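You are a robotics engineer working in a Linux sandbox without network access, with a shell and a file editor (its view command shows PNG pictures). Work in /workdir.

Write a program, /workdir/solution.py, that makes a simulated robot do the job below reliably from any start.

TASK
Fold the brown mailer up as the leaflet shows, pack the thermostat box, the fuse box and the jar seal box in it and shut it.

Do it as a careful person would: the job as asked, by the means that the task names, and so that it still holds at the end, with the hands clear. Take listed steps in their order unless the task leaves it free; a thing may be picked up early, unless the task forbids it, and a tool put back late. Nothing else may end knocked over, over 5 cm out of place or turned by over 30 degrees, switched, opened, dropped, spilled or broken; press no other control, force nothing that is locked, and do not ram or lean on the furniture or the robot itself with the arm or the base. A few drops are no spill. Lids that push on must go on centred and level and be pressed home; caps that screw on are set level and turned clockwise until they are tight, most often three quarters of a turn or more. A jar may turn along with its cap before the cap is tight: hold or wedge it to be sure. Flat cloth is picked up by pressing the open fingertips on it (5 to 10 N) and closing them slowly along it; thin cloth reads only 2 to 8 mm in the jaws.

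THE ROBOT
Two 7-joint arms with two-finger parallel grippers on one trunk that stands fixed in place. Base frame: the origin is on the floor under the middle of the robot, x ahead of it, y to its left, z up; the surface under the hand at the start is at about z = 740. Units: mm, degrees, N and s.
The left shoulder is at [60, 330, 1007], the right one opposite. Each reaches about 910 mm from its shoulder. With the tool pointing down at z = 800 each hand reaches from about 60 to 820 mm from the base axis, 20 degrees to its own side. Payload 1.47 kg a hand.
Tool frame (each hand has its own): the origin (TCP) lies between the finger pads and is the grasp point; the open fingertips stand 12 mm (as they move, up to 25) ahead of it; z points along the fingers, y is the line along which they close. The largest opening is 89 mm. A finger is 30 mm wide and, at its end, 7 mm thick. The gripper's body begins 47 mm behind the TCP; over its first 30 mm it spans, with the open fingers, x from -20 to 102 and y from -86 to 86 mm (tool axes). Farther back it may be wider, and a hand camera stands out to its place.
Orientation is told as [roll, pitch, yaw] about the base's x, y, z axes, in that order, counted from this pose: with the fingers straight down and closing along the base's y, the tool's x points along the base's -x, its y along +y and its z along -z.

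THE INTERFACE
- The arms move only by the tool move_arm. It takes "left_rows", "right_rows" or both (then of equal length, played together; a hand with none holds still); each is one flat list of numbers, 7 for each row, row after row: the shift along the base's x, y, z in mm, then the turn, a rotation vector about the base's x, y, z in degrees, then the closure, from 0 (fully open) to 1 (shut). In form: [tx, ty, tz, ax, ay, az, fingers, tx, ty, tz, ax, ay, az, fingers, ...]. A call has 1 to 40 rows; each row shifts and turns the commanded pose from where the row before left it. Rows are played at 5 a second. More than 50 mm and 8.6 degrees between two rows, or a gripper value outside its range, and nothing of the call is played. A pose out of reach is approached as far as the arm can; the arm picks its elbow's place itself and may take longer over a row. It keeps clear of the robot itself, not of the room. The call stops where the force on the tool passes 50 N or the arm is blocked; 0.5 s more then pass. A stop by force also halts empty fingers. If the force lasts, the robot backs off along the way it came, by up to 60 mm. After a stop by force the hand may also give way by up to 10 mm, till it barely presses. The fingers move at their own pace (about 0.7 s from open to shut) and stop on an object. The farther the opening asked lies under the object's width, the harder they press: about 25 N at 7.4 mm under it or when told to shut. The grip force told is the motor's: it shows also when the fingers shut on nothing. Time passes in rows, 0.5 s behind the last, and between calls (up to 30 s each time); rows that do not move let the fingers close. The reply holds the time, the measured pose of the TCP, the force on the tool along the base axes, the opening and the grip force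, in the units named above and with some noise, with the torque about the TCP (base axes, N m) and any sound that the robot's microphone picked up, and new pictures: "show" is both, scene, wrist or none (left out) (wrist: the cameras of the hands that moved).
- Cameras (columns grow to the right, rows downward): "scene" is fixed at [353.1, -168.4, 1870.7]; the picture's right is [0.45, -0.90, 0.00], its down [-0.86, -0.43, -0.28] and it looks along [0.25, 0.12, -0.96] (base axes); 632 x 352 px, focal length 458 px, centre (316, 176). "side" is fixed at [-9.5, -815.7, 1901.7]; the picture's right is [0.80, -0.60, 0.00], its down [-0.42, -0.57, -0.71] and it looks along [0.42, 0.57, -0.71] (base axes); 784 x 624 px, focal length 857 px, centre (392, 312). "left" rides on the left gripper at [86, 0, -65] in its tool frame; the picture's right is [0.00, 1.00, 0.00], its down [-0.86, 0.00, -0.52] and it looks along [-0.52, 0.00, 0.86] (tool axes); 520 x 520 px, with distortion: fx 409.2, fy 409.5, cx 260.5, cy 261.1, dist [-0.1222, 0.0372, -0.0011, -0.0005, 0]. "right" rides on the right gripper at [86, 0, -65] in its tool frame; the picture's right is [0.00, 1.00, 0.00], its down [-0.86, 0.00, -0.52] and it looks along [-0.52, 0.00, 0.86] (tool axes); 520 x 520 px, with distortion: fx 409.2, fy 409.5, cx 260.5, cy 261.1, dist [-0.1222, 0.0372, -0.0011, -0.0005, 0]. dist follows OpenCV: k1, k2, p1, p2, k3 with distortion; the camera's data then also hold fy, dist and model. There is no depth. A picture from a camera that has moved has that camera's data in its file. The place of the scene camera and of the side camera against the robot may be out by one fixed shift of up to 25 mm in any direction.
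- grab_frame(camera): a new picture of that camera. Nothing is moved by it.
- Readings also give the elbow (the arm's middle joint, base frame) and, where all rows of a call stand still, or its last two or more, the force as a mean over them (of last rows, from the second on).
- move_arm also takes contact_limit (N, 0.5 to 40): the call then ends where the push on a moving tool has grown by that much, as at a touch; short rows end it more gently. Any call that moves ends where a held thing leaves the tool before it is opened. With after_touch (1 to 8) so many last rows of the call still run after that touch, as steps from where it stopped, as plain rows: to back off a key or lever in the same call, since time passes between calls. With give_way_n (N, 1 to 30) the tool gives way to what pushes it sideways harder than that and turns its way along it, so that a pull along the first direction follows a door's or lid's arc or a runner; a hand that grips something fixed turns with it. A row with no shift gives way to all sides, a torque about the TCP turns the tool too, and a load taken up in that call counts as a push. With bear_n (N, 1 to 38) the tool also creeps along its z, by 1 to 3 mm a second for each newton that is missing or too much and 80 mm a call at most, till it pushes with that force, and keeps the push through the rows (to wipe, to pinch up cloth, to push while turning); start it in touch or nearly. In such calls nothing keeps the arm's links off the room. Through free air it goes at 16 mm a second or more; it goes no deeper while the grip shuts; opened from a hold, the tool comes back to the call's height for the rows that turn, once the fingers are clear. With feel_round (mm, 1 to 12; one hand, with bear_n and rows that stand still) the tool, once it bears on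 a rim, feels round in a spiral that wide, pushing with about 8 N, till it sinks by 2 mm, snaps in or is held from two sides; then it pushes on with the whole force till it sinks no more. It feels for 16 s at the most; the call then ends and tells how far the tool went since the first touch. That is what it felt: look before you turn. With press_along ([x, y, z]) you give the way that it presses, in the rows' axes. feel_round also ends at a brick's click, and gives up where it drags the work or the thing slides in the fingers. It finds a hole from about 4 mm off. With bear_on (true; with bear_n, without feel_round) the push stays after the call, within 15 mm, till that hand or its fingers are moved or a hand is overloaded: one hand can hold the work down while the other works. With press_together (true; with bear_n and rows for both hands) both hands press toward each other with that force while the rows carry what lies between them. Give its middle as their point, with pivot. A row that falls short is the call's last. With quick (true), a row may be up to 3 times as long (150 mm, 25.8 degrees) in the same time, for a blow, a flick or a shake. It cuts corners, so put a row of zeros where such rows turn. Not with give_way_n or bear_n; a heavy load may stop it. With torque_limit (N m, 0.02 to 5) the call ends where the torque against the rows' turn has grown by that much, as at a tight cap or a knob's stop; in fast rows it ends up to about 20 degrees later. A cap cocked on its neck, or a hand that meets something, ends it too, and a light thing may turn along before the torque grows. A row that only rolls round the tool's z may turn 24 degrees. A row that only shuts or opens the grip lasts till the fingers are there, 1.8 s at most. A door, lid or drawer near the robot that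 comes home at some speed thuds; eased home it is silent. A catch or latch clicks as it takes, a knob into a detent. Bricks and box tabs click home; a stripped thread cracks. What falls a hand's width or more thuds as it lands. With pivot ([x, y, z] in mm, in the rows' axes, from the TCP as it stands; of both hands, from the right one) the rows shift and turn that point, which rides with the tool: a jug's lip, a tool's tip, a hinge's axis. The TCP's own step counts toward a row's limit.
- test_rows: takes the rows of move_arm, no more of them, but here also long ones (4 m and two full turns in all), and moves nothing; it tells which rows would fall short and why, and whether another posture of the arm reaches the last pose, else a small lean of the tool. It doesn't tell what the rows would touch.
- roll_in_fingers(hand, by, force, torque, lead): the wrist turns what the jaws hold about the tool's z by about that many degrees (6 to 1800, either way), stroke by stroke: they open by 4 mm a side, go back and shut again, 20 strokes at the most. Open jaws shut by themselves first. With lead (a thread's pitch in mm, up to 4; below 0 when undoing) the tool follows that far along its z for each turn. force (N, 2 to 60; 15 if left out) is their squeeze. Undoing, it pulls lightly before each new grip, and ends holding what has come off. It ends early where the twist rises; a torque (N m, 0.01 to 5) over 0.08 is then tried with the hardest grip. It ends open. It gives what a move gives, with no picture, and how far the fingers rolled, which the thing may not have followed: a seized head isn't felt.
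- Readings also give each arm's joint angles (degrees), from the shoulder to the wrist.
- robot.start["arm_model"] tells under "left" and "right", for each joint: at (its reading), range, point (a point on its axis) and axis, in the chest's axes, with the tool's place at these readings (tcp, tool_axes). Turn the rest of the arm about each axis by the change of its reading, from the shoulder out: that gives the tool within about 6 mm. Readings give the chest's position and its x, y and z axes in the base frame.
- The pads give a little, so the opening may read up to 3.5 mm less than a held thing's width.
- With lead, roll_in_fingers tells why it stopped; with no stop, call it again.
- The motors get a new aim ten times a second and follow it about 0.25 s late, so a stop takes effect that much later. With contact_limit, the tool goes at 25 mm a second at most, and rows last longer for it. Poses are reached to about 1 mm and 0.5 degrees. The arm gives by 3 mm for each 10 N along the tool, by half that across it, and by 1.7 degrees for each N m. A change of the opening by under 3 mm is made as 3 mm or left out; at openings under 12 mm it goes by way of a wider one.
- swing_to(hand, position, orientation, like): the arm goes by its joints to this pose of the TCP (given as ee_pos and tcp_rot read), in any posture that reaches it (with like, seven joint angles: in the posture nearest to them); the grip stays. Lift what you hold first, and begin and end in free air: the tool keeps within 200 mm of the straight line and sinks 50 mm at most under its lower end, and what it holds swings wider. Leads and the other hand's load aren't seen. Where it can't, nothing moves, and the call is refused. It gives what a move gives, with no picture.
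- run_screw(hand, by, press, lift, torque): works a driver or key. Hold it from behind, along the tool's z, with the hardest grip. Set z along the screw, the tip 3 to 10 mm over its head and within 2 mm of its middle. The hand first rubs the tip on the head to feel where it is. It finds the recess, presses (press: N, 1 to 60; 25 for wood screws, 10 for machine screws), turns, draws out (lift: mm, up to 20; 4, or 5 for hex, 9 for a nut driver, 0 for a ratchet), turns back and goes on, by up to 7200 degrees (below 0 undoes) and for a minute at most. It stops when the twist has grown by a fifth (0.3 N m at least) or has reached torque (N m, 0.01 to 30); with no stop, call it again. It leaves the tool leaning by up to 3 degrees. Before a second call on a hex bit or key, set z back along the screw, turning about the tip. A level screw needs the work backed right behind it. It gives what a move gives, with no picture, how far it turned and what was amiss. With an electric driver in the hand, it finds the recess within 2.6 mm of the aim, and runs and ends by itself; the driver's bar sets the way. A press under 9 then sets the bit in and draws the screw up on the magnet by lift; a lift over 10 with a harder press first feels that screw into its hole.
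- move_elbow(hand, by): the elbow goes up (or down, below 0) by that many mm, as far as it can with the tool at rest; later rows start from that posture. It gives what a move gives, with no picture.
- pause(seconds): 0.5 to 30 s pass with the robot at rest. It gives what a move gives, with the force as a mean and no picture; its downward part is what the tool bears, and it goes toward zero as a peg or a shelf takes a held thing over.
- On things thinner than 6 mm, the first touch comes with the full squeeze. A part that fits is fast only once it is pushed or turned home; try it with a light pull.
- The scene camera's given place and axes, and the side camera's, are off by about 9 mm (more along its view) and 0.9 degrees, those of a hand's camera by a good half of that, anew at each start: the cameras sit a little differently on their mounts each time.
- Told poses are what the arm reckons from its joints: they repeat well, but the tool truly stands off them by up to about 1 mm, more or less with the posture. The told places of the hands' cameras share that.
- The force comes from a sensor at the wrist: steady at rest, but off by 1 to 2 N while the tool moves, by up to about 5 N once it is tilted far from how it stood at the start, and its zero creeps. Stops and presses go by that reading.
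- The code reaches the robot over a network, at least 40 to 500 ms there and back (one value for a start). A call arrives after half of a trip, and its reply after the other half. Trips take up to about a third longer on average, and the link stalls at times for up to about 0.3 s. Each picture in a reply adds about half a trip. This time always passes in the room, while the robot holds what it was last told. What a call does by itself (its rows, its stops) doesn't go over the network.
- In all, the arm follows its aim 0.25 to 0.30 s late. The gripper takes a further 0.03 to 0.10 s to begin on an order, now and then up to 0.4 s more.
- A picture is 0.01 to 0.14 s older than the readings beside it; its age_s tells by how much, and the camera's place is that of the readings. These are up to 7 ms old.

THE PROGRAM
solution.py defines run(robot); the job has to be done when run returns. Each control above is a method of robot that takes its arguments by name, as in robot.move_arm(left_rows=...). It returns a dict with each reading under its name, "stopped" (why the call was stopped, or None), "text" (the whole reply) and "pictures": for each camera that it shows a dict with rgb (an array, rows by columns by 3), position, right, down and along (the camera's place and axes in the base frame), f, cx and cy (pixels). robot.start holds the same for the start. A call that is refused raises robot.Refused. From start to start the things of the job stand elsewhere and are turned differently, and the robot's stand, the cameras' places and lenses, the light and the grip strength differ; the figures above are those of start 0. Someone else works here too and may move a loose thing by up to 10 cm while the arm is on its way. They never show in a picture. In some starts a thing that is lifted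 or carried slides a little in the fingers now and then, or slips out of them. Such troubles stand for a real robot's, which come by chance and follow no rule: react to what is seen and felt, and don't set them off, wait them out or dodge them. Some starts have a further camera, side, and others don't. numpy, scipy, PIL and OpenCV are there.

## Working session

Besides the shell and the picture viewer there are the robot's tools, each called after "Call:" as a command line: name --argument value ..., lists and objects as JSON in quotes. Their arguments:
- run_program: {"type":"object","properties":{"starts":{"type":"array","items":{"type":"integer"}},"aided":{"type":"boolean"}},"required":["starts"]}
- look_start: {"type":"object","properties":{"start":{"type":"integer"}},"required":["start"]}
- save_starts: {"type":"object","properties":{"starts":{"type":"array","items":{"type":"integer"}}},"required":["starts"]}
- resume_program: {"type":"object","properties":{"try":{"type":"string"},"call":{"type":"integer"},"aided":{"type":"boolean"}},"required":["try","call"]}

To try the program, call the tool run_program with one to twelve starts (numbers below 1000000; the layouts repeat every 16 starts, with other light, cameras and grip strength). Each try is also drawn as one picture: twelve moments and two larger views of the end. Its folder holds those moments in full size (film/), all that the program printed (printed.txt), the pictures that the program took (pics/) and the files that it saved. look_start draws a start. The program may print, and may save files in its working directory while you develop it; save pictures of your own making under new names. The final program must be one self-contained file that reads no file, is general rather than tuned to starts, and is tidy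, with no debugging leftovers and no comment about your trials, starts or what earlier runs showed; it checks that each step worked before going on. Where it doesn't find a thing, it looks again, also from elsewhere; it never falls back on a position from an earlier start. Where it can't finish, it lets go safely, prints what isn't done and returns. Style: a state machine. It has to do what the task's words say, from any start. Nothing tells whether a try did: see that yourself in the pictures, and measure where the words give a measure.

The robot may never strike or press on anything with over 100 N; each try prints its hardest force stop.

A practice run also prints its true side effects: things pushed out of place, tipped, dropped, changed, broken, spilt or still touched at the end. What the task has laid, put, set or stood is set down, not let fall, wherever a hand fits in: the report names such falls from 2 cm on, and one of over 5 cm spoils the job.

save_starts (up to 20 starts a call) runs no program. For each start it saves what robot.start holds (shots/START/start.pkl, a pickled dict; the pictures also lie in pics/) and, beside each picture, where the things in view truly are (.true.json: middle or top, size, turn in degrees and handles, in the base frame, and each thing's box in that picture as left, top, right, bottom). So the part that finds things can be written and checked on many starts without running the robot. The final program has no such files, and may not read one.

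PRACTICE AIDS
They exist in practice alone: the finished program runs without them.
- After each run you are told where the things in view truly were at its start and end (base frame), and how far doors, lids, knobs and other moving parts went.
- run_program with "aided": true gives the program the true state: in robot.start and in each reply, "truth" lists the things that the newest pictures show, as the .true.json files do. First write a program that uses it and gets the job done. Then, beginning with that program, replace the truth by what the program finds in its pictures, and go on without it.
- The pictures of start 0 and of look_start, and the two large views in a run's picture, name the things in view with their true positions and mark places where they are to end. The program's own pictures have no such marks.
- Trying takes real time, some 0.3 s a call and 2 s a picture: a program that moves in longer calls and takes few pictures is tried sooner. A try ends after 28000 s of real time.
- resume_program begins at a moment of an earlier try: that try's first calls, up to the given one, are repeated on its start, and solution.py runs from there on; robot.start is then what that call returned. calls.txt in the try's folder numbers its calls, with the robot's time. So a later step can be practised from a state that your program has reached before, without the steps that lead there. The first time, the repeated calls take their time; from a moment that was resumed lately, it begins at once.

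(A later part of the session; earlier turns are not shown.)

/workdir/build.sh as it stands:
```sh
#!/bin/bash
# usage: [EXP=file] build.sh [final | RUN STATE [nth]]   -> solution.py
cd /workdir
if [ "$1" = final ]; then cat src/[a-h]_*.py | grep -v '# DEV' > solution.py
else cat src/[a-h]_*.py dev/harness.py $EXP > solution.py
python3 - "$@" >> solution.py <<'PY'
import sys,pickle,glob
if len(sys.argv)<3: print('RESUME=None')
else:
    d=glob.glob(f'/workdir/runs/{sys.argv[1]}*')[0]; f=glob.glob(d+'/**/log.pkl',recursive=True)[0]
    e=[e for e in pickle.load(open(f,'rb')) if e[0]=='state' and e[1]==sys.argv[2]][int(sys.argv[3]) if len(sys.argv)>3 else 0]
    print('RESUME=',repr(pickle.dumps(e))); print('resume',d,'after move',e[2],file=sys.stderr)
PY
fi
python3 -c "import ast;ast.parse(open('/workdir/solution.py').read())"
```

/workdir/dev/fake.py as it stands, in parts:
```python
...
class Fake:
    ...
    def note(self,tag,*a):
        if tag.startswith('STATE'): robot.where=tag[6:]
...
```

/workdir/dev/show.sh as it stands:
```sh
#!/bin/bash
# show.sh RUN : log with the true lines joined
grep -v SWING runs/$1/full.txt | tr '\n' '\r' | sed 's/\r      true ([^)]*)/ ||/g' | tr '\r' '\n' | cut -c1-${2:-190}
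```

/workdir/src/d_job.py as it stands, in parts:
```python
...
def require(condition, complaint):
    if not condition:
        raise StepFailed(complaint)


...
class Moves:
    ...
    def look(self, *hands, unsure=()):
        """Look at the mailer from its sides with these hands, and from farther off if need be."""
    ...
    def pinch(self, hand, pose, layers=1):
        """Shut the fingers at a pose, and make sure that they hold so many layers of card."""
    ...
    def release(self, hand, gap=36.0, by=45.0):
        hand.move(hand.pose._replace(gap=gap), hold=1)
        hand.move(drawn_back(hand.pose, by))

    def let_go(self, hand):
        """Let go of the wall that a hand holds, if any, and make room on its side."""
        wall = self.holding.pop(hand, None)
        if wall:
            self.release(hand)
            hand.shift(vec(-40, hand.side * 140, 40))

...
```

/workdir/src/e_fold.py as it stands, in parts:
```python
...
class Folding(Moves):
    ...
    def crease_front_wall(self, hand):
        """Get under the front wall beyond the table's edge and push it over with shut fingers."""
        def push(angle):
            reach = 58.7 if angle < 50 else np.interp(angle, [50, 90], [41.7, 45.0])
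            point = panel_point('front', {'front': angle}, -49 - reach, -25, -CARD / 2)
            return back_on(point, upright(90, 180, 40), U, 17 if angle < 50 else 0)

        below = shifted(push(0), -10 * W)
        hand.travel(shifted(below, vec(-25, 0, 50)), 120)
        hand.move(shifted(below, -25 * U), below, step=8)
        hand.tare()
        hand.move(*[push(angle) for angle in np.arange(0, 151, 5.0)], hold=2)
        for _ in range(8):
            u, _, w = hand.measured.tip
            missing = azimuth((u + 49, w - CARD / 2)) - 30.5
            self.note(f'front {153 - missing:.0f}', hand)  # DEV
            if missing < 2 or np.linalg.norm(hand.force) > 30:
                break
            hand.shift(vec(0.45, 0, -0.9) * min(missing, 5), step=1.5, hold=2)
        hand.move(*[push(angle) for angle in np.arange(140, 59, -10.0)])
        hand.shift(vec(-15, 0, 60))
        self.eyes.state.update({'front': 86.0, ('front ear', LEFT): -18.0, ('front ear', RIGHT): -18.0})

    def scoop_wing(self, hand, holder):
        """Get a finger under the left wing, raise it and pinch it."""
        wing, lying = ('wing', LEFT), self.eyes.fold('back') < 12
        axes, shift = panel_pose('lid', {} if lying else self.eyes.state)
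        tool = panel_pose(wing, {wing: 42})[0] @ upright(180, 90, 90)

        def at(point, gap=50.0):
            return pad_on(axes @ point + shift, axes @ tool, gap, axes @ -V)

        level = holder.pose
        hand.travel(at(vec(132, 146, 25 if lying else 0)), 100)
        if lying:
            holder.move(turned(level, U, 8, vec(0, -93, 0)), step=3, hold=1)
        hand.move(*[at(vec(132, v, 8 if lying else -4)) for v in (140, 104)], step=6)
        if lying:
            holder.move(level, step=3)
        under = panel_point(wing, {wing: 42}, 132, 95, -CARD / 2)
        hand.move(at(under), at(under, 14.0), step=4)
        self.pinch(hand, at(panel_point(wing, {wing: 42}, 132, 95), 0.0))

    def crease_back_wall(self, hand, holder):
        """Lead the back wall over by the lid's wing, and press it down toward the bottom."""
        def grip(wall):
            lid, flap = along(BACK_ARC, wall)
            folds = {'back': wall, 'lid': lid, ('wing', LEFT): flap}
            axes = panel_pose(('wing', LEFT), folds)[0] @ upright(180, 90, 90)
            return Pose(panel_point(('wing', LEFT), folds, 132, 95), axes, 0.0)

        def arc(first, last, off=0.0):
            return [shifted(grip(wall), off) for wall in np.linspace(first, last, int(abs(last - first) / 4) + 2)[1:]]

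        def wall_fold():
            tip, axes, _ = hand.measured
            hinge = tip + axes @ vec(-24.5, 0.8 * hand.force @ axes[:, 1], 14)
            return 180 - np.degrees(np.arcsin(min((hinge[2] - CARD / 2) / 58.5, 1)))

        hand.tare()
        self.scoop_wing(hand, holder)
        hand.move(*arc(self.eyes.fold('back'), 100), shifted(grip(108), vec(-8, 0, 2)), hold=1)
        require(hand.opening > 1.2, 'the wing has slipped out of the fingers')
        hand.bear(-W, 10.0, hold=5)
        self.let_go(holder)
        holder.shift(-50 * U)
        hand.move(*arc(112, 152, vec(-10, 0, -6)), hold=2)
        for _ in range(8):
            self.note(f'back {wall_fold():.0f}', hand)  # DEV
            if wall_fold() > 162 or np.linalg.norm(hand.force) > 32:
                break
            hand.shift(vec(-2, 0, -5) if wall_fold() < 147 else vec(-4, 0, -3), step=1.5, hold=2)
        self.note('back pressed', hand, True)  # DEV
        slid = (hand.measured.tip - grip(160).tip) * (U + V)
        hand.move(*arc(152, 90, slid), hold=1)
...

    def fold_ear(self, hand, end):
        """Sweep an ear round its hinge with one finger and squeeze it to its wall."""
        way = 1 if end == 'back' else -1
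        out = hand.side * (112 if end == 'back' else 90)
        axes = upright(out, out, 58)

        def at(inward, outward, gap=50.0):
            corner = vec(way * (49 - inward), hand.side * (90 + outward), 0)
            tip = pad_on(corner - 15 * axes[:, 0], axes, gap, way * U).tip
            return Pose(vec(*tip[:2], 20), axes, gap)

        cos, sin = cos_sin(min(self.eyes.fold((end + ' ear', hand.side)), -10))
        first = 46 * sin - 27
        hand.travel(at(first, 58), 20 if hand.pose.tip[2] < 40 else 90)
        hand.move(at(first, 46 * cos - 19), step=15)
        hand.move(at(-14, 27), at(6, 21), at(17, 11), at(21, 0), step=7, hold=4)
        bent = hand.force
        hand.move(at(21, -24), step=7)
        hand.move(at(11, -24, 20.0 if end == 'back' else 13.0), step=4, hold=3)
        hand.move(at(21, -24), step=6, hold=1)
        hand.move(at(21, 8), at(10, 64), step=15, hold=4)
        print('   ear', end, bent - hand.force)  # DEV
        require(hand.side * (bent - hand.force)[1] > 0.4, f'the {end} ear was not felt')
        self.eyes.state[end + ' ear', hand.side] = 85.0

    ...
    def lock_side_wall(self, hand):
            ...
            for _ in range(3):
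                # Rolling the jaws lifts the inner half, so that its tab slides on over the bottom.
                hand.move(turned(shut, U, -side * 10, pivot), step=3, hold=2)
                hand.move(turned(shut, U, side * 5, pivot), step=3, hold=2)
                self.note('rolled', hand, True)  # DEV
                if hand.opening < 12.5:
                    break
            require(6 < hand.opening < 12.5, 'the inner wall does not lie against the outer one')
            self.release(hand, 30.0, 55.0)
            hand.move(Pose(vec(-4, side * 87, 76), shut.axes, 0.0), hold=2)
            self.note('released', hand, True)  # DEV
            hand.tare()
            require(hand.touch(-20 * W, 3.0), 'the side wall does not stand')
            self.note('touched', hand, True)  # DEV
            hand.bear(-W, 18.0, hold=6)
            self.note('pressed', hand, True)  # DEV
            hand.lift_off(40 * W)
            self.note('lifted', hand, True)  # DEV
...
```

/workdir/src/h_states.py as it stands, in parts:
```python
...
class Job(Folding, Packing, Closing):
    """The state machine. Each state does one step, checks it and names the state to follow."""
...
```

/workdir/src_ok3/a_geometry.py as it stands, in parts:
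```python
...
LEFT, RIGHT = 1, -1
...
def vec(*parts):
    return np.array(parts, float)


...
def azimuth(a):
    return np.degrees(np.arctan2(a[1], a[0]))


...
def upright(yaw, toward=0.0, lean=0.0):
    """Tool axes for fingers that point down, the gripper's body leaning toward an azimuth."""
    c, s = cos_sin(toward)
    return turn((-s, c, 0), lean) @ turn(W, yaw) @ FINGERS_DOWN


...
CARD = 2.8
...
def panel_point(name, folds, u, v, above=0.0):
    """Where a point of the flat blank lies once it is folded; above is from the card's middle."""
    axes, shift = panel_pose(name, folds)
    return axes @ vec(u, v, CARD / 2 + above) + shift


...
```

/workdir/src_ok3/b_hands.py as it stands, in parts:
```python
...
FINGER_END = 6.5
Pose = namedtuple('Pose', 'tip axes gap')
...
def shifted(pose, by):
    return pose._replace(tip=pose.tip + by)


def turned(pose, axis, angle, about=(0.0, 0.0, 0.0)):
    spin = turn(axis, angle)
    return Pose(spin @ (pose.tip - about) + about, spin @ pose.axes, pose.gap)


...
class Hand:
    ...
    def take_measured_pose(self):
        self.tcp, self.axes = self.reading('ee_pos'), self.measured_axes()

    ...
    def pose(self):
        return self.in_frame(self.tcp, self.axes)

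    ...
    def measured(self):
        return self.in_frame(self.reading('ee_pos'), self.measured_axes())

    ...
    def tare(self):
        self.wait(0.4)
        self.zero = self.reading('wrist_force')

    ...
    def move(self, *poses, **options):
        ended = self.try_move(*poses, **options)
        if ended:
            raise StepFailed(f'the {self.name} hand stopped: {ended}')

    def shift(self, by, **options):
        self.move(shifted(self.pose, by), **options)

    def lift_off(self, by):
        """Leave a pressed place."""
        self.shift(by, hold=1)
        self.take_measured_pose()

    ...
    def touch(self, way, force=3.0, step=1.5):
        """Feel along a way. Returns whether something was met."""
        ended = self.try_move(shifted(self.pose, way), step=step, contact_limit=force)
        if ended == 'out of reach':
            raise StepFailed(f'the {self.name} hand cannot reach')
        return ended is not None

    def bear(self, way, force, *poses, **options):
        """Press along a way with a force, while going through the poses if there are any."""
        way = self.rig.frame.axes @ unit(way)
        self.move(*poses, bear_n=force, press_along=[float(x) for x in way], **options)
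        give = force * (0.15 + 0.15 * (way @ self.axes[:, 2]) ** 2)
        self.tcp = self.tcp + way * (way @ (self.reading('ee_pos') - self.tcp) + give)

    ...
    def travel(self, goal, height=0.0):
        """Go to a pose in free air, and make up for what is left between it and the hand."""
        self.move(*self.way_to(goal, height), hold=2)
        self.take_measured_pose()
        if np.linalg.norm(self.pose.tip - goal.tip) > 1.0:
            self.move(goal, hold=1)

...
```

```bash
cd /workdir && python3 - <<'E'
p='src/e_fold.py'; s=open(p).read()
a=s.index("        def wall_fold():"); b=s.index("    def fold_ear(")
s=s[:a]+'''        hand.tare()
        self.scoop_wing(hand, holder)
        hand.move(*arc(self.eyes.fold('back'), 100), shifted(grip(108), vec(-8, 0, 2)), hold=1)
        require(hand.opening > 1.2, 'the wing has slipped out of the fingers')
        hand.bear(-W, 10.0, hold=5)
        self.let_go(holder)
        hand.move(*arc(112, 148, vec(-8, 0, -4)), hold=2)
        self.note('back led', hand, True)  # DEV
        self.eyes.state.update({'back': 143.0, 'lid': -5.0, ('wing', LEFT): -32.0,
                                ('back ear', LEFT): -20.0, ('back ear', RIGHT): -20.0})
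        self.look(holder, unsure=[[{'back': wall, 'lid': lid} for wall in range(130, 156, 5) for lid in (-10, 0)]])
        self.flatten_back_wall(holder, hand)
        hand.move(*arc(152, 90, (hand.measured.tip - grip(152).tip) * (U + V)), hold=1)
        self.release(hand, 40.0, 70.0)
        self.eyes.state.update({'back': 88.0, 'lid': -7.0, ('wing', LEFT): -6.0})

    def flatten_back_wall(self, hand, leader):
        """Press the back wall on down with shut fingertips, while the leading hand follows."""
        top = panel_point('back', self.eyes.state, 101, 0, -CARD / 2)
        hand.travel(Pose(top + vec(FINGER_END, 0, 10), upright(90), 0.0), 130)
        hand.tare()
        require(hand.touch(-20 * W, 3.0, step=2.5), 'the back wall is not under the fingers')
        for _ in range(12):
            u, _, w = hand.measured.tip
            fold = azimuth((u - FINGER_END - 49, w - CARD))
            self.note(f'back {fold:.0f}', hand, True)  # DEV
            print('        left', leader.force, leader.opening, leader.measured.tip)  # DEV
            if fold > 159 or np.linalg.norm(hand.force) > 36:
                break
            before = hand.measured.tip
            hand.shift(vec(-1.5, 0, -3.5), step=1.5, hold=1)
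            leader.shift(hand.measured.tip - before, step=1.5)
        hand.lift_off(vec(30, 0, 70))
        hand.shift(vec(0, -200, 40))

'''+s[b:]
s=s.replace("        self.let_go(holder)\n        hand.move(*arc(112, 148","        self.let_go(holder)\n        holder.shift(-50 * U)\n        hand.move(*arc(112, 148")
open(p,'w').write(s)
E
cat > dev/exp.py <<'E'
def _stop(s,*a,**k): print('Not done'); raise SystemExit
Job.back_off=lambda s:None
_bw=Job.back_wall
def bw(s):
    try: _bw(s)
    except StepFailed as e: print('back wall:',e)
    return 'done'
Job.back_wall=bw
E
EXP=dev/exp.py ./build.sh 060_start2 back_wall
```

```text
resume /workdir/runs/060_start2 after move 65
```

Call:
resume_program --try "060_start2" --call 65 --aided true

```text
start 2: the program ran to its end; ended at 226 s after 24 calls; force stops 0; side effects: parcel left dust is still touched; picture: runs/063_start2/film.png
truly, at the start (base frame, mm): brown mailer middle [636.0, 218.0, 741.0], turned -104.0 degrees; thermostat box middle [735.0, -251.0, 758.0], turned 173.0 degrees; brown mailer inside top [640.0, 217.0, 743.0], turned -104.0 degrees; fuse box middle [745.0, -171.0, 758.0], turned 173.0 degrees; jar seal box middle [754.0, -92.0, 758.0], turned 173.0 degrees; brown mailer front wall middle [560.0, 236.0, 741.0], turned to 0.0 degrees (shut 90.0, open 0.0); brown mailer right front ear middle [535.0, 128.0, 741.0], turned to -0.0 degrees (shut 90.0, open 0.0); brown mailer left front ear middle [588.0, 344.0, 741.0], turned to -0.0 degrees (shut 90.0, open 0.0); brown mailer right outer wall middle [607.0, 99.0, 741.0], turned to -0.0 degrees (shut 90.0, open 0.0); brown mailer right wall top middle [599.0, 67.0, 741.0], turned to -0.0 degrees (shut 90.0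, open 0.0); brown mailer left outer wall middle [665.0, 337.0, 741.0], turned to -0.0 degrees (shut 90.0, open 0.0); brown mailer right inner wall middle [591.0, 37.0, 741.0], turned to -0.0 degrees (shut 90.0, open 0.0); brown mailer left wall top middle [672.0, 368.0, 741.0], turned to -0.0 degrees (shut 90.0, open 0.0); brown mailer back wall middle [712.0, 199.0, 741.0], turned to -0.0 degrees (shut 90.0, open 0.0); brown mailer right back ear middle [684.0, 92.0, 741.0], turned to 0.0 degrees (shut 90.0, open 0.0); brown mailer left inner wall middle [680.0, 399.0, 741.0], turned to -0.0 degrees (shut 90.0, open 0.0)
truly, at the end (base frame, mm): brown mailer middle [537.0, 199.0, 741.0], turned -74.0 degrees; thermostat box middle [735.0, -251.0, 758.0], turned 173.0 degrees; brown mailer inside top [541.0, 200.0, 743.0], turned -74.0 degrees; fuse box middle [745.0, -171.0, 758.0], turned 173.0 degrees; jar seal box middle [754.0, -92.0, 758.0], turned 173.0 degrees; brown mailer left lid wing middle [490.0, 289.0, 822.0], turned to -35.5 degrees (shut 90.0, open 0.0); brown mailer left back ear middle [535.0, 314.0, 761.0], turned to -5.4 degrees (shut 90.0, open 0.0); brown mailer left outer wall middle [503.0, 317.0, 742.0], turned to 0.0 degrees (shut 90.0, open 0.0); brown mailer left front ear middle [451.0, 289.0, 768.0], turned to -14.6 degrees (shut 90.0, open 0.0); brown mailer left wall top middle [494.0, 348.0, 742.0], turned to -0.0 degrees (shut 90.0, open 0.0); brown mailer lid middle [510.0, 191.0, 813.0], turned to -2.7 degrees (shut 90.0, open 0.0); brown mailer left inner wall middle [485.0, 378.0, 742.0], turned to 0.0 degrees (shut 90.0, open 0.0); brown mailer tuck flap middle [460.0, 177.0, 864.0], turned to 0.0 degrees (shut 90.0, open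 0.0); brown mailer back wall middle [563.0, 206.0, 761.0], turned to 138.3 degrees (shut 90.0, open 0.0); brown mailer front wall middle [487.0, 184.0, 770.0], turned to 84.1 degrees (shut 90.0, open 0.0); brown mailer right lid wing middle [538.0, 92.0, 813.0], turned to 1.3 degrees (shut 90.0, open 0.0)
truly, parts that move: brown mailer front wall turns from 90 (shut) to 0 (open) degrees: 0 at the start, 0 to 148.6 on the way, 84.1 at the end; brown mailer right front ear turns from 90 (shut) to 0 (open) degrees: -0 at the start, -33.6 to -0 on the way, -14.6 at the end; brown mailer left front ear turns from 90 (shut) to 0 (open) degrees: -0 at the start, -33.6 to -0 on the way, -14.6 at the end; brown mailer right outer wall turns from 90 (shut) to 0 (open) degrees: -0 at the start, -0 to 7.4 on the way, 0.7 at the end; brown mailer right wall top turns from 90 (shut) to 0 (open) degrees: -0 at the start, -0 to 0.9 on the way, 0.9 at the end; brown mailer left outer wall turns from 90 (shut) to 0 (open) degrees: -0 at the start, -0 to 1.2 on the way, 0 at the end; brown mailer right inner wall turns from 90 (shut) to 0 (open) degrees: -0 at the start, -0 to 0.3 on the way, 0.3 at the end; brown mailer left wall top turns from 90 (shut) to 0 (open) degrees: -0 at the start, -0 to -0 on the way, -0 at the end
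    REACH #89 right hand out of reach, approached as far as the arm can: row 30 (row 30: the arm is stretched; short by 4.0 mm and 3.0 degrees) [553.2 194.  900. ] [ 50.8  67.4 -21.7  24.9  22.   87.2
back wall: the right hand stopped: out of reach
The mailer is folded, packed and shut.
```

```bash
cd /workdir && dev/show.sh 063_start2 | head -40
```

```text
STATE back_wall t=160 #65 
    see p1 sl [560.6 204.5  19.8] err [-1.4  1.5 -0.2] 0.97 
pinch t=188 #77 l [131.6  90.   10.7] F [-1.5 -2.9  0.2] gap 3.2 
back led t=208 #84 l [-20.8  91.7  55.3] F [-1.9  1.3 10.2] gap 3.2  || B=137 F=84 eLB=-3 eLF=-15 eRF=-15 wL=-35
    see p4 sr [536.1 200.6  15.8] err [-0.9  1.6 -0.2] 0.87 F=94/84 B=137 LID=-2 eLF=-7/-15 eLB=-14/-5 wL=-30/-36
    REACH #89 right hand out of reach, approached as far as the arm can: row 30 (row 30: the arm is stretched; short by 4.0 mm and 3.0 degrees) [553.2 194.  900. ] [ 50.8  67.4 -21.7  24.9  
back wall: the right hand stopped: out of reach
The mailer is folded, packed and shut.
```

```bash
cd /workdir && python3 - <<'E'
p='src/e_fold.py'; s=open(p).read()
s=s.replace('''        top = panel_point('back', self.eyes.state, 101, 0, -CARD / 2)
        hand.travel(Pose(top + vec(FINGER_END, 0, 10), upright(90), 0.0), 130)
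''','''        axes = upright(-95, -95, 32)
        corner = -15 * axes[:, 0] - FINGER_END * U
        top = panel_point('back', self.eyes.state, 101, -40, -CARD / 2)
        hand.travel(Pose(top - corner + 10 * W, axes, 0.0), 150)
''').replace('''            u, _, w = hand.measured.tip
            fold = azimuth((u - FINGER_END - 49, w - CARD))
''','''            u, _, w = hand.measured.tip + corner
            fold = azimuth((49 - u, w - CARD))
            fold = 180 - fold
''').replace("{'back': 143.0, 'lid': -5.0, ('wing', LEFT): -32.0,\n                                ('back ear', LEFT): -20.0, ('back ear', RIGHT): -20.0}","{'back': 140.0, 'lid': -3.0, ('wing', LEFT): -34.0}")
open(p,'w').write(s)
E
sed -i 's/            fold = azimuth((49 - u, w - CARD))/            fold = azimuth((u - 49, w - CARD))/; /            fold = 180 - fold/d' src/e_fold.py
python3 dev/fake.py 2 3 2>&1 | grep -v "ear "; EXP=dev/exp.py ./build.sh 060_start2 back_wall
```

```text
        left [0. 0. 0.] 0.0 [-20.  92.  53.]
        left [0. 0. 0.] 0.0 [-22.  92.  50.]
        left [0. 0. 0.] 0.0 [-23.  92.  46.]
        left [0. 0. 0.] 0.0 [-25.  92.  43.]
The mailer is folded, packed and shut.
2 t 704 places [564 200  12] [563 205  15] [570 115   3] [('ther', 12, True), ('fuse', 12, True), ('jar ', 12, True)]
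     ('back_wall', 'left') 0 3 [ -25.   45.   -3.  107.   68.   97. -175.] [532. 319. 815.]
        left [0. 0. 0.] 0.0 [-20.  92.  53.]
        left [0. 0. 0.] 0.0 [-22.  92.  50.]
        left [0. 0. 0.] 0.0 [-23.  92.  46.]
        left [0. 0. 0.] 0.0 [-25.  92.  43.]
The mailer is folded, packed and shut.
3 t 730 places [607 200  12] [606 210  15] [602 115   3] [('jar ', 12, True), ('fuse', 12, True), ('ther', 12, True)]
     ('back_wall', 'left') 0 4 [ -16.   50.  -11.   97.   72.  100. -175.] [571. 317. 814.]
     ('back_wall', 'right') 16 1 [ 26.  77.  31.  24.   0.  70. -74.] [659. 182. 854.]resume /workdir/runs/060_start2 after move 65
```

Call:
resume_program --try "060_start2" --call 65 --aided true

```text
start 2: the program ran to its end; ended at 292 s after 74 calls; force stops 0; side effects: none; picture: runs/064_start2/film.png
truly, at the start (base frame, mm): brown mailer middle [636.0, 218.0, 741.0], turned -104.0 degrees; thermostat box middle [735.0, -251.0, 758.0], turned 173.0 degrees; brown mailer inside top [640.0, 217.0, 743.0], turned -104.0 degrees; fuse box middle [745.0, -171.0, 758.0], turned 173.0 degrees; jar seal box middle [754.0, -92.0, 758.0], turned 173.0 degrees; brown mailer front wall middle [560.0, 236.0, 741.0], turned to 0.0 degrees (shut 90.0, open 0.0); brown mailer right front ear middle [535.0, 128.0, 741.0], turned to -0.0 degrees (shut 90.0, open 0.0); brown mailer left front ear middle [588.0, 344.0, 741.0], turned to -0.0 degrees (shut 90.0, open 0.0); brown mailer right outer wall middle [607.0, 99.0, 741.0], turned to -0.0 degrees (shut 90.0, open 0.0); brown mailer right wall top middle [599.0, 67.0, 741.0], turned to -0.0 degrees (shut 90.0, open 0.0); brown mailer left outer wall middle [665.0, 337.0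, 741.0], turned to -0.0 degrees (shut 90.0, open 0.0); brown mailer right inner wall middle [591.0, 37.0, 741.0], turned to -0.0 degrees (shut 90.0, open 0.0); brown mailer left wall top middle [672.0, 368.0, 741.0], turned to -0.0 degrees (shut 90.0, open 0.0); brown mailer back wall middle [712.0, 199.0, 741.0], turned to -0.0 degrees (shut 90.0, open 0.0); brown mailer right back ear middle [684.0, 92.0, 741.0], turned to 0.0 degrees (shut 90.0, open 0.0); brown mailer left inner wall middle [680.0, 399.0, 741.0], turned to -0.0 degrees (shut 90.0, open 0.0)
truly, at the end (base frame, mm): brown mailer middle [573.0, 201.0, 741.0], turned -53.0 degrees; thermostat box middle [735.0, -251.0, 758.0], turned 173.0 degrees; brown mailer inside top [576.0, 204.0, 743.0], turned -53.0 degrees; fuse box middle [745.0, -171.0, 758.0], turned 173.0 degrees; jar seal box middle [754.0, -92.0, 758.0], turned 173.0 degrees; brown mailer left lid wing middle [566.0, 325.0, 845.0], turned to -12.7 degrees (shut 90.0, open 0.0); brown mailer tuck flap middle [633.0, 248.0, 918.0], turned to 0.0 degrees (shut 90.0, open 0.0); brown mailer right front ear middle [594.0, 79.0, 768.0], turned to -14.6 degrees (shut 90.0, open 0.0); brown mailer left back ear middle [559.0, 326.0, 767.0], turned to -32.4 degrees (shut 90.0, open 0.0); brown mailer left inner wall middle [460.0, 350.0, 742.0], turned to -0.0 degrees (shut 90.0, open 0.0); brown mailer right lid wing middle [686.0, 158.0, 846.0], turned to 1.3 degrees (shut 90.0, open 0.0); brown mailer left wall top middle [479.0, 325.0, 742.0], turned to -0.0 degrees (shut 90.0, open 0.0); brown mailer lid middle [624.0, 240.0, 846.0], turned to -1.7 degrees (shut 90.0, open 0.0); brown mailer left outer wall middle [499.0, 299.0, 742.0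], turned to 0.1 degrees (shut 90.0, open 0.0); brown mailer left front ear middle [460.0, 255.0, 768.0], turned to -14.6 degrees (shut 90.0, open 0.0); brown mailer front wall middle [531.0, 170.0, 770.0], turned to 83.9 degrees (shut 90.0, open 0.0)
truly, parts that move: brown mailer front wall turns from 90 (shut) to 0 (open) degrees: 0 at the start, 0 to 95.2 on the way, 83.9 at the end; brown mailer right front ear turns from 90 (shut) to 0 (open) degrees: -0 at the start, -14.6 to -0 on the way, -14.6 at the end; brown mailer left front ear turns from 90 (shut) to 0 (open) degrees: -0 at the start, -14.6 to -0 on the way, -14.6 at the end; brown mailer right outer wall turns from 90 (shut) to 0 (open) degrees: -0 at the start, -0 to 7.3 on the way, 0.6 at the end; brown mailer right wall top turns from 90 (shut) to 0 (open) degrees: -0 at the start, -0 to 0.7 on the way, 0.5 at the end; brown mailer left outer wall turns from 90 (shut) to 0 (open) degrees: -0 at the start, -0 to 0.9 on the way, 0.1 at the end; brown mailer right inner wall turns from 90 (shut) to 0 (open) degrees: -0 at the start, -0 to 0.3 on the way, 0.3 at the end; brown mailer left wall top turns from 90 (shut) to 0 (open) degrees: -0 at the start, -0 to -0 on the way, -0 at the end
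The mailer is folded, packed and shut.
```

```bash
cd /workdir && dev/show.sh 064_start2 | head -40
```

```text
STATE back_wall t=160 #65 
    see p1 sl [560.7 204.5  19.8] err [-1.3  1.5 -0.2] 0.97 
pinch t=189 #78 l [131.5  89.8  10.1] F [-1.1 -3.3 -0.2] gap 3.2 
back led t=208 #85 l [-20.1  92.5  53.1] F [-1.7  1.  11.3] gap 3.2  || B=138 F=84 eLB=-4 eLF=-15 wL=-35
    see p4 sr [538.1 206.5  15.8] err [ 0.1  2.5 -0.2] 0.89 F=94/84 B=142 LID=-8/-3 eLF=-7/-15 eLB=0/-6
back 138 t=225 #92 r [ 17.1 -26.9  46.1] F [0.8 0.6 0.9] gap 0.0  || B=138 F=84 eLB=-6 eLF=-15 eRB=-6 wL=-35
        left [0.2 0.3 3.1] 2.9 [-5.9 82.7 52.9]
back 140 t=228 #95 r [ 16.  -27.2  45. ] F [1.  0.1 3.7] gap 0.0  || B=139 F=84 LID=-3 eLB=-6 eLF=-15 eRB=-6 wL=-35
        left [-2.1  0.7  5.6] 3.2 [-6.9 82.9 51.8]
back 141 t=232 #98 r [ 15.3 -27.2  43.8] F [ 1.1 -0.3  6.5] gap 0.0  || B=140 F=84 LID=-4 eLB=-7 eLF=-15 eRB=-7 wL=-35
        left [-1.   0.1  3.4] 3.2 [-7.3 82.9 51.3]
back 144 t=235 #101 r [ 14.6 -27.1  41.8] F [ 1.3 -0.3  7.8] gap 0.0  || B=141 F=84 LID=-6 eLB=-10 eLF=-15 eRB=-10 wL=-35
        left [-2.3  1.1  4.7] 3.2 [-8.3 82.9 50.3]
back 145 t=239 #104 r [ 14.  -26.7  40.5] F [ 1.4 -0.6 10.3] gap 0.0  || B=143 F=84 LID=-7 eLB=-14 eLF=-15 eRB=-14 wL=-35
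        left [-3.6  1.2  3.7] 2.9 [-9.1 82.8 49.1]
back 147 t=242 #107 r [ 13.4 -26.8  39.3] F [ 2.6 -0.1 11.7] gap 0.0  || B=144 F=84 LID=-8 eLB=-18 eLF=-15 eRB=-18 wL=-35
        left [-3.1  1.2  3.4] 2.9 [-9.8 82.7 47.7]
back 149 t=246 #110 r [ 12.6 -26.8  37.7] F [ 3.  -0.5 13.5] gap 0.0  || B=146 F=84 LID=-10 eLB=-22 eLF=-15 eRB=-22 wL=-35
        left [-4.6  1.8  3.1] 2.9 [-10.7  83.   46.3]
back 150 t=250 #113 r [ 12.4 -26.9  36.4] F [ 2.7 -1.2 16.3] gap 0.0  || B=148 F=84 LID=-12 eLB=-27 eLF=-15 eRB=-27 wL=-35
        left [-3.8  1.4  0.9] 3.2 [-11.1  82.8  45. ]
back 151 t=253 #116 r [ 12.  -26.4  35.4] F [ 2.8 -1.5 19.2] gap 0.0  || B=149 F=84 LID=-13 eLB=-30 eLF=-15 eRB=-30 wL=-35
        left [-5.5  2.1  2.1] 3.2 [-11.4  83.   43.9]
back 153 t=257 #119 r [ 11.3 -26.3  33.9] F [ 2.9 -1.8 20.8] gap 0.0  || B=151 F=84 LID=-15 eLB=-39 eLF=-15 eRB=-39 wL=-35
        left [-4.8  1.9 -0.9] 3.2 [-11.9  82.9  42. ]
back 155 t=260 #122 r [ 10.5 -26.5  31.9] F [ 3.1 -1.7 23.3] gap 0.0  || B=154 F=84 LID=-18 eLB=-49 eLF=-15 eRB=-49 wL=-35
        left [-3.9  1.  -4.4] 3.2 [-12.4  83.4  39.7]
back 156 t=264 #125 r [ 11.  -25.5  31.2] F [ 3.4 -2.  27.1] gap 0.0  || B=154 F=84 LID=-19 eLB=-59 eLF=-15 eRB=-57 wL=-34
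        left [-2.1  1.3 -7.8] 3.2 [-10.7  84.2  39.2]
    see p18 slr [571.7 203.5  37. ] err [-1.3  2.5  0. ] 0.83 B=82 eRF=-2/-15 eLB=0/-32 wL=-13
The mailer is folded, packed and shut.
```

```bash
cd /workdir && python3 - <<'E'
p='src/e_fold.py'; s=open(p).read()
a=s.index("        for _ in range(12):\n            u, _, w = hand.measured.tip + corner"); b=s.index("        hand.lift_off(vec(30, 0, 70))")
s=s[:a]+'''        for _ in range(16):
            before = hand.measured.tip
            u, _, w = before + corner
            missing = 162 - azimuth((u - 49, w - CARD))
            self.note(f'back {162 - missing:.0f}', hand, True)  # DEV
            print('        left', leader.force, leader.opening, leader.measured.tip)  # DEV
            if missing < 1 or np.linalg.norm(hand.force) > 40:
                break
            hand.shift(vec(-0.3, 0, -0.95) * np.clip(missing, 4, 8), step=2.0, hold=1)
            leader.shift(1.4 * (hand.measured.tip - before), step=2.0)
'''+s[b:]
open(p,'w').write(s)
E
EXP=dev/exp.py ./build.sh 060_start2 back_wall
```

```text
resume /workdir/runs/060_start2 after move 65
```

Call:
resume_program --try "060_start2" --call 65 --aided true

```text
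start 2: the program ran to its end; ended at 253 s after 46 calls; force stops 0; side effects: parcel back is still touched; parcel left dust is still touched; parcel left back ear is still touched; picture: runs/065_start2/film.png
truly, at the start (base frame, mm): brown mailer middle [636.0, 218.0, 741.0], turned -104.0 degrees; thermostat box middle [735.0, -251.0, 758.0], turned 173.0 degrees; brown mailer inside top [640.0, 217.0, 743.0], turned -104.0 degrees; fuse box middle [745.0, -171.0, 758.0], turned 173.0 degrees; jar seal box middle [754.0, -92.0, 758.0], turned 173.0 degrees; brown mailer front wall middle [560.0, 236.0, 741.0], turned to 0.0 degrees (shut 90.0, open 0.0); brown mailer right front ear middle [535.0, 128.0, 741.0], turned to -0.0 degrees (shut 90.0, open 0.0); brown mailer left front ear middle [588.0, 344.0, 741.0], turned to -0.0 degrees (shut 90.0, open 0.0); brown mailer right outer wall middle [607.0, 99.0, 741.0], turned to -0.0 degrees (shut 90.0, open 0.0); brown mailer right wall top middle [599.0, 67.0, 741.0], turned to -0.0 degrees (shut 90.0, open 0.0); brown mailer left outer wall middle [665.0, 337.0, 741.0], turned to -0.0 degrees (shut 90.0, open 0.0); brown mailer right inner wall middle [591.0, 37.0, 741.0], turned to -0.0 degrees (shut 90.0, open 0.0); brown mailer left wall top middle [672.0, 368.0, 741.0], turned to -0.0 degrees (shut 90.0, open 0.0); brown mailer back wall middle [712.0, 199.0, 741.0], turned to -0.0 degrees (shut 90.0, open 0.0); brown mailer right back ear middle [684.0, 92.0, 741.0], turned to 0.0 degrees (shut 90.0, open 0.0); brown mailer left inner wall middle [680.0, 399.0, 741.0], turned to -0.0 degrees (shut 90.0, open 0.0)
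truly, at the end (base frame, mm): brown mailer middle [512.0, 198.0, 741.0], turned -91.0 degrees; thermostat box middle [735.0, -251.0, 758.0], turned 173.0 degrees; brown mailer inside top [516.0, 198.0, 743.0], turned -91.0 degrees; fuse box middle [745.0, -171.0, 758.0], turned 173.0 degrees; jar seal box middle [754.0, -92.0, 758.0], turned 173.0 degrees; brown mailer left lid wing middle [488.0, 299.0, 815.0], turned to -23.0 degrees (shut 90.0, open 0.0); brown mailer left back ear middle [545.0, 306.0, 765.0], turned to -26.1 degrees (shut 90.0, open 0.0); brown mailer back wall middle [537.0, 198.0, 758.0], turned to 145.1 degrees (shut 90.0, open 0.0); brown mailer left outer wall middle [513.0, 320.0, 742.0], turned to 1.7 degrees (shut 90.0, open 0.0); brown mailer left front ear middle [456.0, 309.0, 768.0], turned to -14.6 degrees (shut 90.0, open 0.0); brown mailer lid middle [481.0, 198.0, 810.0], turned to -12.4 degrees (shut 90.0, open 0.0); brown mailer left wall top middle [513.0, 353.0, 743.0], turned to -0.0 degrees (shut 90.0, open 0.0); brown mailer right back ear middle [542.0, 88.0, 765.0], turned to -26.2 degrees (shut 90.0, open 0.0); brown mailer front wall middle [460.0, 198.0, 770.0], turned to 83.7 degrees (shut 90.0, open 0.0); brown mailer right lid wing middle [480.0, 95.0, 809.0], turned to 1.3 degrees (shut 90.0, open 0.0); brown mailer left inner wall middle [514.0, 384.0, 744.0], turned to 0.0 degrees (shut 90.0, open 0.0)
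truly, parts that move: brown mailer front wall turns from 90 (shut) to 0 (open) degrees: 0 at the start, 0 to 99.1 on the way, 83.7 at the end; brown mailer right front ear turns from 90 (shut) to 0 (open) degrees: -0 at the start, -14.6 to -0 on the way, -14.6 at the end; brown mailer left front ear turns from 90 (shut) to 0 (open) degrees: -0 at the start, -14.6 to -0 on the way, -14.6 at the end; brown mailer right outer wall turns from 90 (shut) to 0 (open) degrees: -0 at the start, -0 to 7.2 on the way, 0.3 at the end; brown mailer right wall top turns from 90 (shut) to 0 (open) degrees: -0 at the start, -0 to 0.8 on the way, 0.8 at the end; brown mailer left outer wall turns from 90 (shut) to 0 (open) degrees: -0 at the start, -0.1 to 1.7 on the way, 1.7 at the end; brown mailer right inner wall turns from 90 (shut) to 0 (open) degrees: -0 at the start, -0 to 0.3 on the way, 0.3 at the end; brown mailer left wall top turns from 90 (shut) to 0 (open) degrees: -0 at the start, -0 to -0 on the way, -0 at the end
back wall: the right hand stopped: stopped in row 5 (right hand): the arm was blocked; the commanded pose is now the measured one
The mailer is folded, packed and shut.
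```

```bash
cd /workdir && dev/show.sh 065_start2 | tail -n +6 | head -40 | sed 's/F=84 //; s/eLF=-15//'
```

```text
back 132 t=226 #91 r [ 20.2 -27.5  50.6] F [0.6 0.4 0. ] gap 0.0  || B=132  wL=-24
        left [-0.3  0.4  2.5] 4.3 [ 2.8 85.6 54.6]
back 137 t=230 #94 r [ 18.7 -26.8  46.3] F [1.6 0.2 3.4] gap 0.0  || B=136  wL=-24
        left [-3.8  0.1  4.8] 4.3 [ 2.1 85.8 51.6]
back 139 t=234 #97 r [ 18.8 -26.5  43.8] F [ 2.4 -0.1  8.5] gap 0.0  || B=137 LID=-4 eLB=-3  eRB=-3 wL=-24
        left [-5.8  1.4  9.1] 4.3 [ 1.3 85.9 50.9]
back 141 t=238 #100 r [ 19.2 -26.2  41.4] F [ 3.9 -1.  13.5] gap 0.0  || B=139 LID=-6 eLB=-8  eRB=-6 wL=-24
        left [-8.8  2.1 14.3] 4.0 [ 1.3 85.6 49.4]
back 144 t=242 #103 r [ 19.  -25.9  38.6] F [ 3.6 -1.8 18.3] gap 0.0  || B=142 LID=-9 eLB=-14  eRB=-12 wL=-24
        left [-11.    3.1  16.7] 4.0 [ 0.2 85.7 47.8]
back 146 t=246 #106 r [ 18.6 -25.5  35.9] F [ 4.  -2.6 24.5] gap 0.0  || B=144 LID=-12 eLB=-21  eRB=-19 wL=-24
        left [-11.8   1.8  17.1] 4.0 [-0.6 85.8 45.3]
back 148 t=250 #109 r [ 18.4 -25.1  34.5] F [ 3.7 -3.7 31.1] gap 0.0  || B=146 LID=-14 eLB=-25  eRB=-24 wL=-24
        left [-14.3   2.5  19.9] 4.0 [-1.3 85.9 43.9]
back wall: the right hand stopped: stopped in row 5 (right hand): the arm was blocked; the commanded pose is now the measured one
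The mailer is folded, packed and shut.
```

```bash
cd /workdir && cp src/e_fold.py /tmp/e_fold_twohand.py && python3 - <<'E'
p='src/e_fold.py'; s=open(p).read()
s=s.replace('''            self.release(hand, 30.0, 55.0)
''','''            # Easing the jaws while they sink lets the inner pad draw the tab down into its slot.
            sunk = shifted(turned(shut, U, side * 7, pivot), -12 * W)
            hand.move(sunk, step=3, hold=1)
            self.note('preloaded', hand, True)  # DEV
            hand.move(sunk._replace(gap=13.5), hold=3)
            self.note('eased', hand, True)  # DEV
            self.release(hand, 30.0, 65.0)
''')
open(p,'w').write(s)
E
cat > dev/exp.py <<'E'
_s=Job.left_side
def f(s):
    try: _s(s)
    except StepFailed as e: print('left side:',e)
    return 'done'
Job.left_side=f
E
EXP=dev/exp.py ./build.sh 061_start4 left_side
```

```text
resume /workdir/runs/061_start4 after move 190
```

Call:
resume_program --try "061_start4" --call 190 --aided true

```text
start 4: the program ran to its end; ended at 394 s after 41 calls; force stops 0; side effects: parcel front is still touched; parcel left front ear is still touched; parcel left back ear is still touched; parcel left inner is still touched; picture: runs/066_start4/film.png
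truly, at the start (base frame, mm): brown mailer middle [573.0, 161.0, 741.0], turned -99.0 degrees; thermostat box middle [598.0, -121.0, 758.0], turned 101.0 degrees; brown mailer inside top [577.0, 160.0, 743.0], turned -99.0 degrees; fuse box middle [677.0, -105.0, 758.0], turned 101.0 degrees; jar seal box middle [755.0, -89.0, 758.0], turned 101.0 degrees; brown mailer right inner wall middle [543.0, -23.0, 741.0], turned to -0.0 degrees (shut 90.0, open 0.0); brown mailer right wall top middle [548.0, 8.0, 741.0], turned to -0.0 degrees (shut 90.0, open 0.0); brown mailer right front ear middle [480.0, 63.0, 741.0], turned to -0.0 degrees (shut 90.0, open 0.0); brown mailer right outer wall middle [553.0, 40.0, 741.0], turned to -0.0 degrees (shut 90.0, open 0.0); brown mailer front wall middle [496.0, 173.0, 741.0], turned to 0.0 degrees (shut 90.0, open 0.0); brown mailer left front ear middle [515.0, 282.0, 741.0], turned to -0.0 degrees (shut 90.0, open 0.0); spares order board middle [682.0, -104.0, 745.0], turned 101.0 degrees; brown mailer right back ear middle [631.0, 39.0, 741.0], turned to 0.0 degrees (shut 90.0, open 0.0); brown mailer left outer wall middle [592.0, 282.0, 741.0], turned to -0.0 degrees (shut 90.0, open 0.0); brown mailer left wall top middle [597.0, 314.0, 741.0], turned to -0.0 degrees (shut 90.0, open 0.0); brown mailer left inner wall middle [602.0, 345.0, 741.0], turned to -0.0 degrees (shut 90.0, open 0.0)
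truly, at the end (base frame, mm): brown mailer middle [555.0, 204.0, 742.0], turned -75.0 degrees; thermostat box middle [598.0, -121.0, 758.0], turned 101.0 degrees; brown mailer inside top [559.0, 205.0, 743.0], turned -75.0 degrees; fuse box middle [677.0, -105.0, 758.0], turned 101.0 degrees; jar seal box middle [755.0, -89.0, 758.0], turned 101.0 degrees; brown mailer left inner wall middle [526.0, 314.0, 793.0], turned to 84.0 degrees (shut 90.0, open 0.0); brown mailer left front ear middle [504.0, 286.0, 769.0], turned to 82.8 degrees (shut 90.0, open 0.0); brown mailer front wall middle [507.0, 191.0, 771.0], turned to 88.8 degrees (shut 90.0, open 0.0); brown mailer left outer wall middle [525.0, 316.0, 759.0], turned to 37.7 degrees (shut 90.0, open 0.0); brown mailer left back ear middle [564.0, 301.0, 772.0], turned to 86.0 degrees (shut 90.0, open 0.0); brown mailer left wall top middle [519.0, 339.0, 780.0], turned to 39.1 degrees (shut 90.0, open 0.0); brown mailer right front ear middle [551.0, 107.0, 770.0], turned to 82.8 degrees (shut 90.0, open 0.0); brown mailer left lid wing middle [597.0, 322.0, 845.0], turned to -9.0 degrees (shut 90.0, open 0.0); brown mailer right back ear middle [612.0, 122.0, 773.0], turned to 80.4 degrees (shut 90.0, open 0.0); brown mailer back wall middle [608.0, 218.0, 771.0], turned to 79.3 degrees (shut 90.0, open 0.0); brown mailer right outer wall middle [587.0, 85.0, 743.0], turned to 0.6 degrees (shut 90.0, open 0.0)
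truly, parts that move: brown mailer right inner wall turns from 90 (shut) to 0 (open) degrees: -0 at the start, -0 to 0.1 on the way, 0.1 at the end; brown mailer right wall top turns from 90 (shut) to 0 (open) degrees: -0 at the start, -0 to 0.9 on the way, 0.9 at the end; brown mailer right front ear turns from 90 (shut) to 0 (open) degrees: -0 at the start, -0 to 82.9 on the way, 82.8 at the end; brown mailer right outer wall turns from 90 (shut) to 0 (open) degrees: -0 at the start, -0 to 8.8 on the way, 0.6 at the end; brown mailer front wall turns from 90 (shut) to 0 (open) degrees: 0 at the start, 0 to 89.2 on the way, 88.8 at the end; brown mailer left front ear turns from 90 (shut) to 0 (open) degrees: -0 at the start, -0 to 90 on the way, 82.8 at the end; brown mailer right back ear turns from 90 (shut) to 0 (open) degrees: 0 at the start, 0 to 80.5 on the way, 80.4 at the end; brown mailer left outer wall turns from 90 (shut) to 0 (open) degrees: -0 at the start, -0 to 90.4 on the way, 37.7 at the end
left side: the inner wall does not lie against the outer one
The mailer is folded, packed and shut.
```

```bash
cd /workdir && dev/show.sh 066_start4 | grep -v "^    see" | head -12 | sed 's/eRB.*//'
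```

```text
STATE left_side t=336 #190 
rolled t=363 #201 l [-0.9 90.  31.9] F [ 0.4 -0.9  2.8] gap 10.1  || B=79 F=89 LI=118 LO=90 LT=61 eLB=90 eLF=90 
preloaded t=364 #203 l [ 0.3 89.5 28.9] F [-9.4  3.3 29.2] gap 11.6  || B=79 F=89 LI=118 LO=90 LT=62 eLB=90 eLF=90 
eased t=367 #205 l [-0.6 90.4 18.5] F [1.  0.6 3.1] gap 14.4  || B=79 F=89 LI=119 LO=90 LT=60 eLB=90 eLF=90 
released t=371 #209 l [-5.8 90.2 75.1] F [-6.   3.6  4. ] gap 10.4  || B=79 F=86 LI=70 LO=38 LT=41 eLB=79 eLF=82 
touched t=375 #213 l [-3.5 87.6 69.1] F [ 6.  -4.2 -3.3] gap 0.0  || B=78 F=89 LI=81 LO=37 LT=41 eLB=80 eLF=83 
pressed t=377 #215 l [-2.2 85.3 68. ] F [ 0.6 -4.2 12.9] gap 0.0  || B=78 F=89 LI=83 LO=39 LT=39 eLB=85 eLF=83 
lifted t=379 #218 l [ -3.8  87.7 102.7] F [ 5.9 -4.1 -3.9] gap 0.0  || B=78 F=89 LI=70 LO=41 LT=34 eLB=79 eLF=83 
rolled t=387 #224 l [-1.4 90.6 32.2] F [ 3.4 -1.9  2.4] gap 34.4  || B=79 F=89 LI=82 LO=40 LT=41 eLB=91 eLF=84 
rolled t=390 #227 l [-1.5 89.9 32. ] F [ 5.1 -2.5 -0.4] gap 34.0  || B=79 F=89 LI=83 LO=39 LT=40 eLB=87 eLF=84 
rolled t=393 #230 l [-1.4 89.5 31.3] F [ 5.9 -4.4 -1.4] gap 34.0  || B=79 F=89 LI=84 LO=38 LT=39 eLB=86 eLF=83 
left side: the inner wall does not lie against the outer one
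```

```bash
cd /workdir && cp /tmp/e_fold_twohand.py src/e_fold.py && python3 - <<'E'
p='src/e_fold.py'; s=open(p).read()
a=s.index("        hand.move(*arc(112, 148"); b=s.index("    def fold_ear(")
s=s[:a]+'''        hand.bear(-W, 12.0, *arc(108, 144, hand.pose.tip - grip(108).tip), hold=3)
        self.note('back led', hand, True)  # DEV
        self.eyes.state.update({'back': 140.0, 'lid': -3.0, ('wing', LEFT): -34.0})
        self.look(holder, unsure=[[{'back': wall, 'lid': lid} for wall in range(125, 156, 5) for lid in (-10, 0)]])
        self.flatten_back_wall(holder, hand)
        hand.move(*arc(144, 90, hand.pose.tip - grip(144).tip), hold=1)
        self.release(hand, 40.0, 70.0)
        self.eyes.state.update({'back': 88.0, 'lid': -7.0, ('wing', LEFT): -6.0})

    def flatten_back_wall(self, hand, leader):
        """Take the leaning back wall over from the leading hand, press it down and hand it back."""
        axes = upright(-105, -105, 33)
        corner = -15 * axes[:, 0] - FINGER_END * U
        top = panel_point('back', self.eyes.state, 102, -36, -CARD / 2)
        hand.travel(Pose(top - corner + 10 * W, axes, 0.0), 150)
        hand.tare()
        require(hand.touch(-20 * W, 5.0, step=2.5), 'the back wall is not under the fingers')
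        leader.take_measured_pose()
        taken, led = hand.pose, leader.pose
        hand.shift(vec(-3, 0, -6), step=2.0)
        self.release(leader, 50.0, 60.0)
        for _ in range(16):
            u, _, w = hand.measured.tip + corner
            missing = 162 - azimuth((u - 49, w - CARD))
            self.note(f'back {162 - missing:.0f}', hand, True)  # DEV
            if missing < 1 or np.linalg.norm(hand.force) > 40:
                break
            hand.shift(vec(-0.4, 0, -0.9) * np.clip(missing, 3, 6), step=2.0, hold=2)
        hand.move(shifted(taken, vec(-2, 0, -4)), step=4)
        self.note('back eased', hand, True)  # DEV
        leader.move(led._replace(gap=50.0), step=12)
        self.pinch(leader, led)
        hand.lift_off(vec(20, 0, 70))
        hand.shift(vec(0, -200, 40))
        self.note('back handed', leader, True)  # DEV

'''+s[b:]
open(p,'w').write(s)
E
cat > dev/exp.py <<'E'
_s=Job.back_wall
def f(s):
    try: _s(s)
    except StepFailed as e: print('back wall:',e)
    return 'done'
Job.back_wall=f
E
EXP=dev/exp.py ./build.sh 060_start2 back_wall; sed -i 's/ ||\/g/ ||\1\/g/; s/true (\[^)\]\*)/true (\\([^)]*\\))/' dev/show.sh; cat dev/show.sh
```

```text
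#!/bin/bash
# show.sh RUN : log with the true lines joined
grep -v SWING runs/$1/full.txt | tr '\n' '\r' | sed 's/\r      true ([^)]*)/ ||/g' | tr '\r' '\n' | cut -c1-${2:-190}resume /workdir/runs/060_start2 after move 65
sed: -e expression #1, char 19: invalid reference \1 on 's' command's RHS
```

Call:
resume_program --try "060_start2" --call 65 --aided true

```text
start 2: the program ran to its end; ended at 249 s after 41 calls; force stops 0; side effects: none; picture: runs/067_start2/film.png
truly, at the start (base frame, mm): brown mailer middle [636.0, 218.0, 741.0], turned -104.0 degrees; thermostat box middle [735.0, -251.0, 758.0], turned 173.0 degrees; brown mailer inside top [640.0, 217.0, 743.0], turned -104.0 degrees; fuse box middle [745.0, -171.0, 758.0], turned 173.0 degrees; jar seal box middle [754.0, -92.0, 758.0], turned 173.0 degrees; brown mailer front wall middle [560.0, 236.0, 741.0], turned to 0.0 degrees (shut 90.0, open 0.0); brown mailer right front ear middle [535.0, 128.0, 741.0], turned to -0.0 degrees (shut 90.0, open 0.0); brown mailer left front ear middle [588.0, 344.0, 741.0], turned to -0.0 degrees (shut 90.0, open 0.0); brown mailer right outer wall middle [607.0, 99.0, 741.0], turned to -0.0 degrees (shut 90.0, open 0.0); brown mailer right wall top middle [599.0, 67.0, 741.0], turned to -0.0 degrees (shut 90.0, open 0.0); brown mailer left outer wall middle [665.0, 337.0, 741.0], turned to -0.0 degrees (shut 90.0, open 0.0); brown mailer right inner wall middle [591.0, 37.0, 741.0], turned to -0.0 degrees (shut 90.0, open 0.0); brown mailer left wall top middle [672.0, 368.0, 741.0], turned to -0.0 degrees (shut 90.0, open 0.0); brown mailer back wall middle [712.0, 199.0, 741.0], turned to -0.0 degrees (shut 90.0, open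 0.0); brown mailer right back ear middle [684.0, 92.0, 741.0], turned to 0.0 degrees (shut 90.0, open 0.0); brown mailer left inner wall middle [680.0, 399.0, 741.0], turned to -0.0 degrees (shut 90.0, open 0.0)
truly, at the end (base frame, mm): brown mailer middle [239.0, 391.0, 78.0], turned -26.0 degrees; thermostat box middle [735.0, -251.0, 758.0], turned 173.0 degrees; brown mailer inside top [237.0, 388.0, 80.0], turned -26.0 degrees; fuse box middle [745.0, -171.0, 758.0], turned 173.0 degrees; jar seal box middle [754.0, -92.0, 758.0], turned 173.0 degrees; spares order board middle [745.0, -166.0, 745.0], turned 173.0 degrees
truly, parts that move: brown mailer front wall turns from 90 (shut) to 0 (open) degrees: 0 at the start, 0 to 100 on the way, 82.9 at the end; brown mailer right front ear turns from 90 (shut) to 0 (open) degrees: -0 at the start, -14.6 to -0 on the way, -14.6 at the end; brown mailer left front ear turns from 90 (shut) to 0 (open) degrees: -0 at the start, -14.6 to -0 on the way, -14.6 at the end; brown mailer right outer wall turns from 90 (shut) to 0 (open) degrees: -0 at the start, -0 to 6.9 on the way, 0.2 at the end; brown mailer right wall top turns from 90 (shut) to 0 (open) degrees: -0 at the start, -0 to 0.7 on the way, 0.7 at the end; brown mailer left outer wall turns from 90 (shut) to 0 (open) degrees: -0 at the start, -5.6 to 0.5 on the way, -4.7 at the end; brown mailer right inner wall turns from 90 (shut) to 0 (open) degrees: -0 at the start, -0 to 0.3 on the way, 0.3 at the end; brown mailer left wall top turns from 90 (shut) to 0 (open) degrees: -0 at the start, -6.6 to -0 on the way, -5.8 at the end
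back wall: the left hand has not got the card
The mailer is folded, packed and shut.
```

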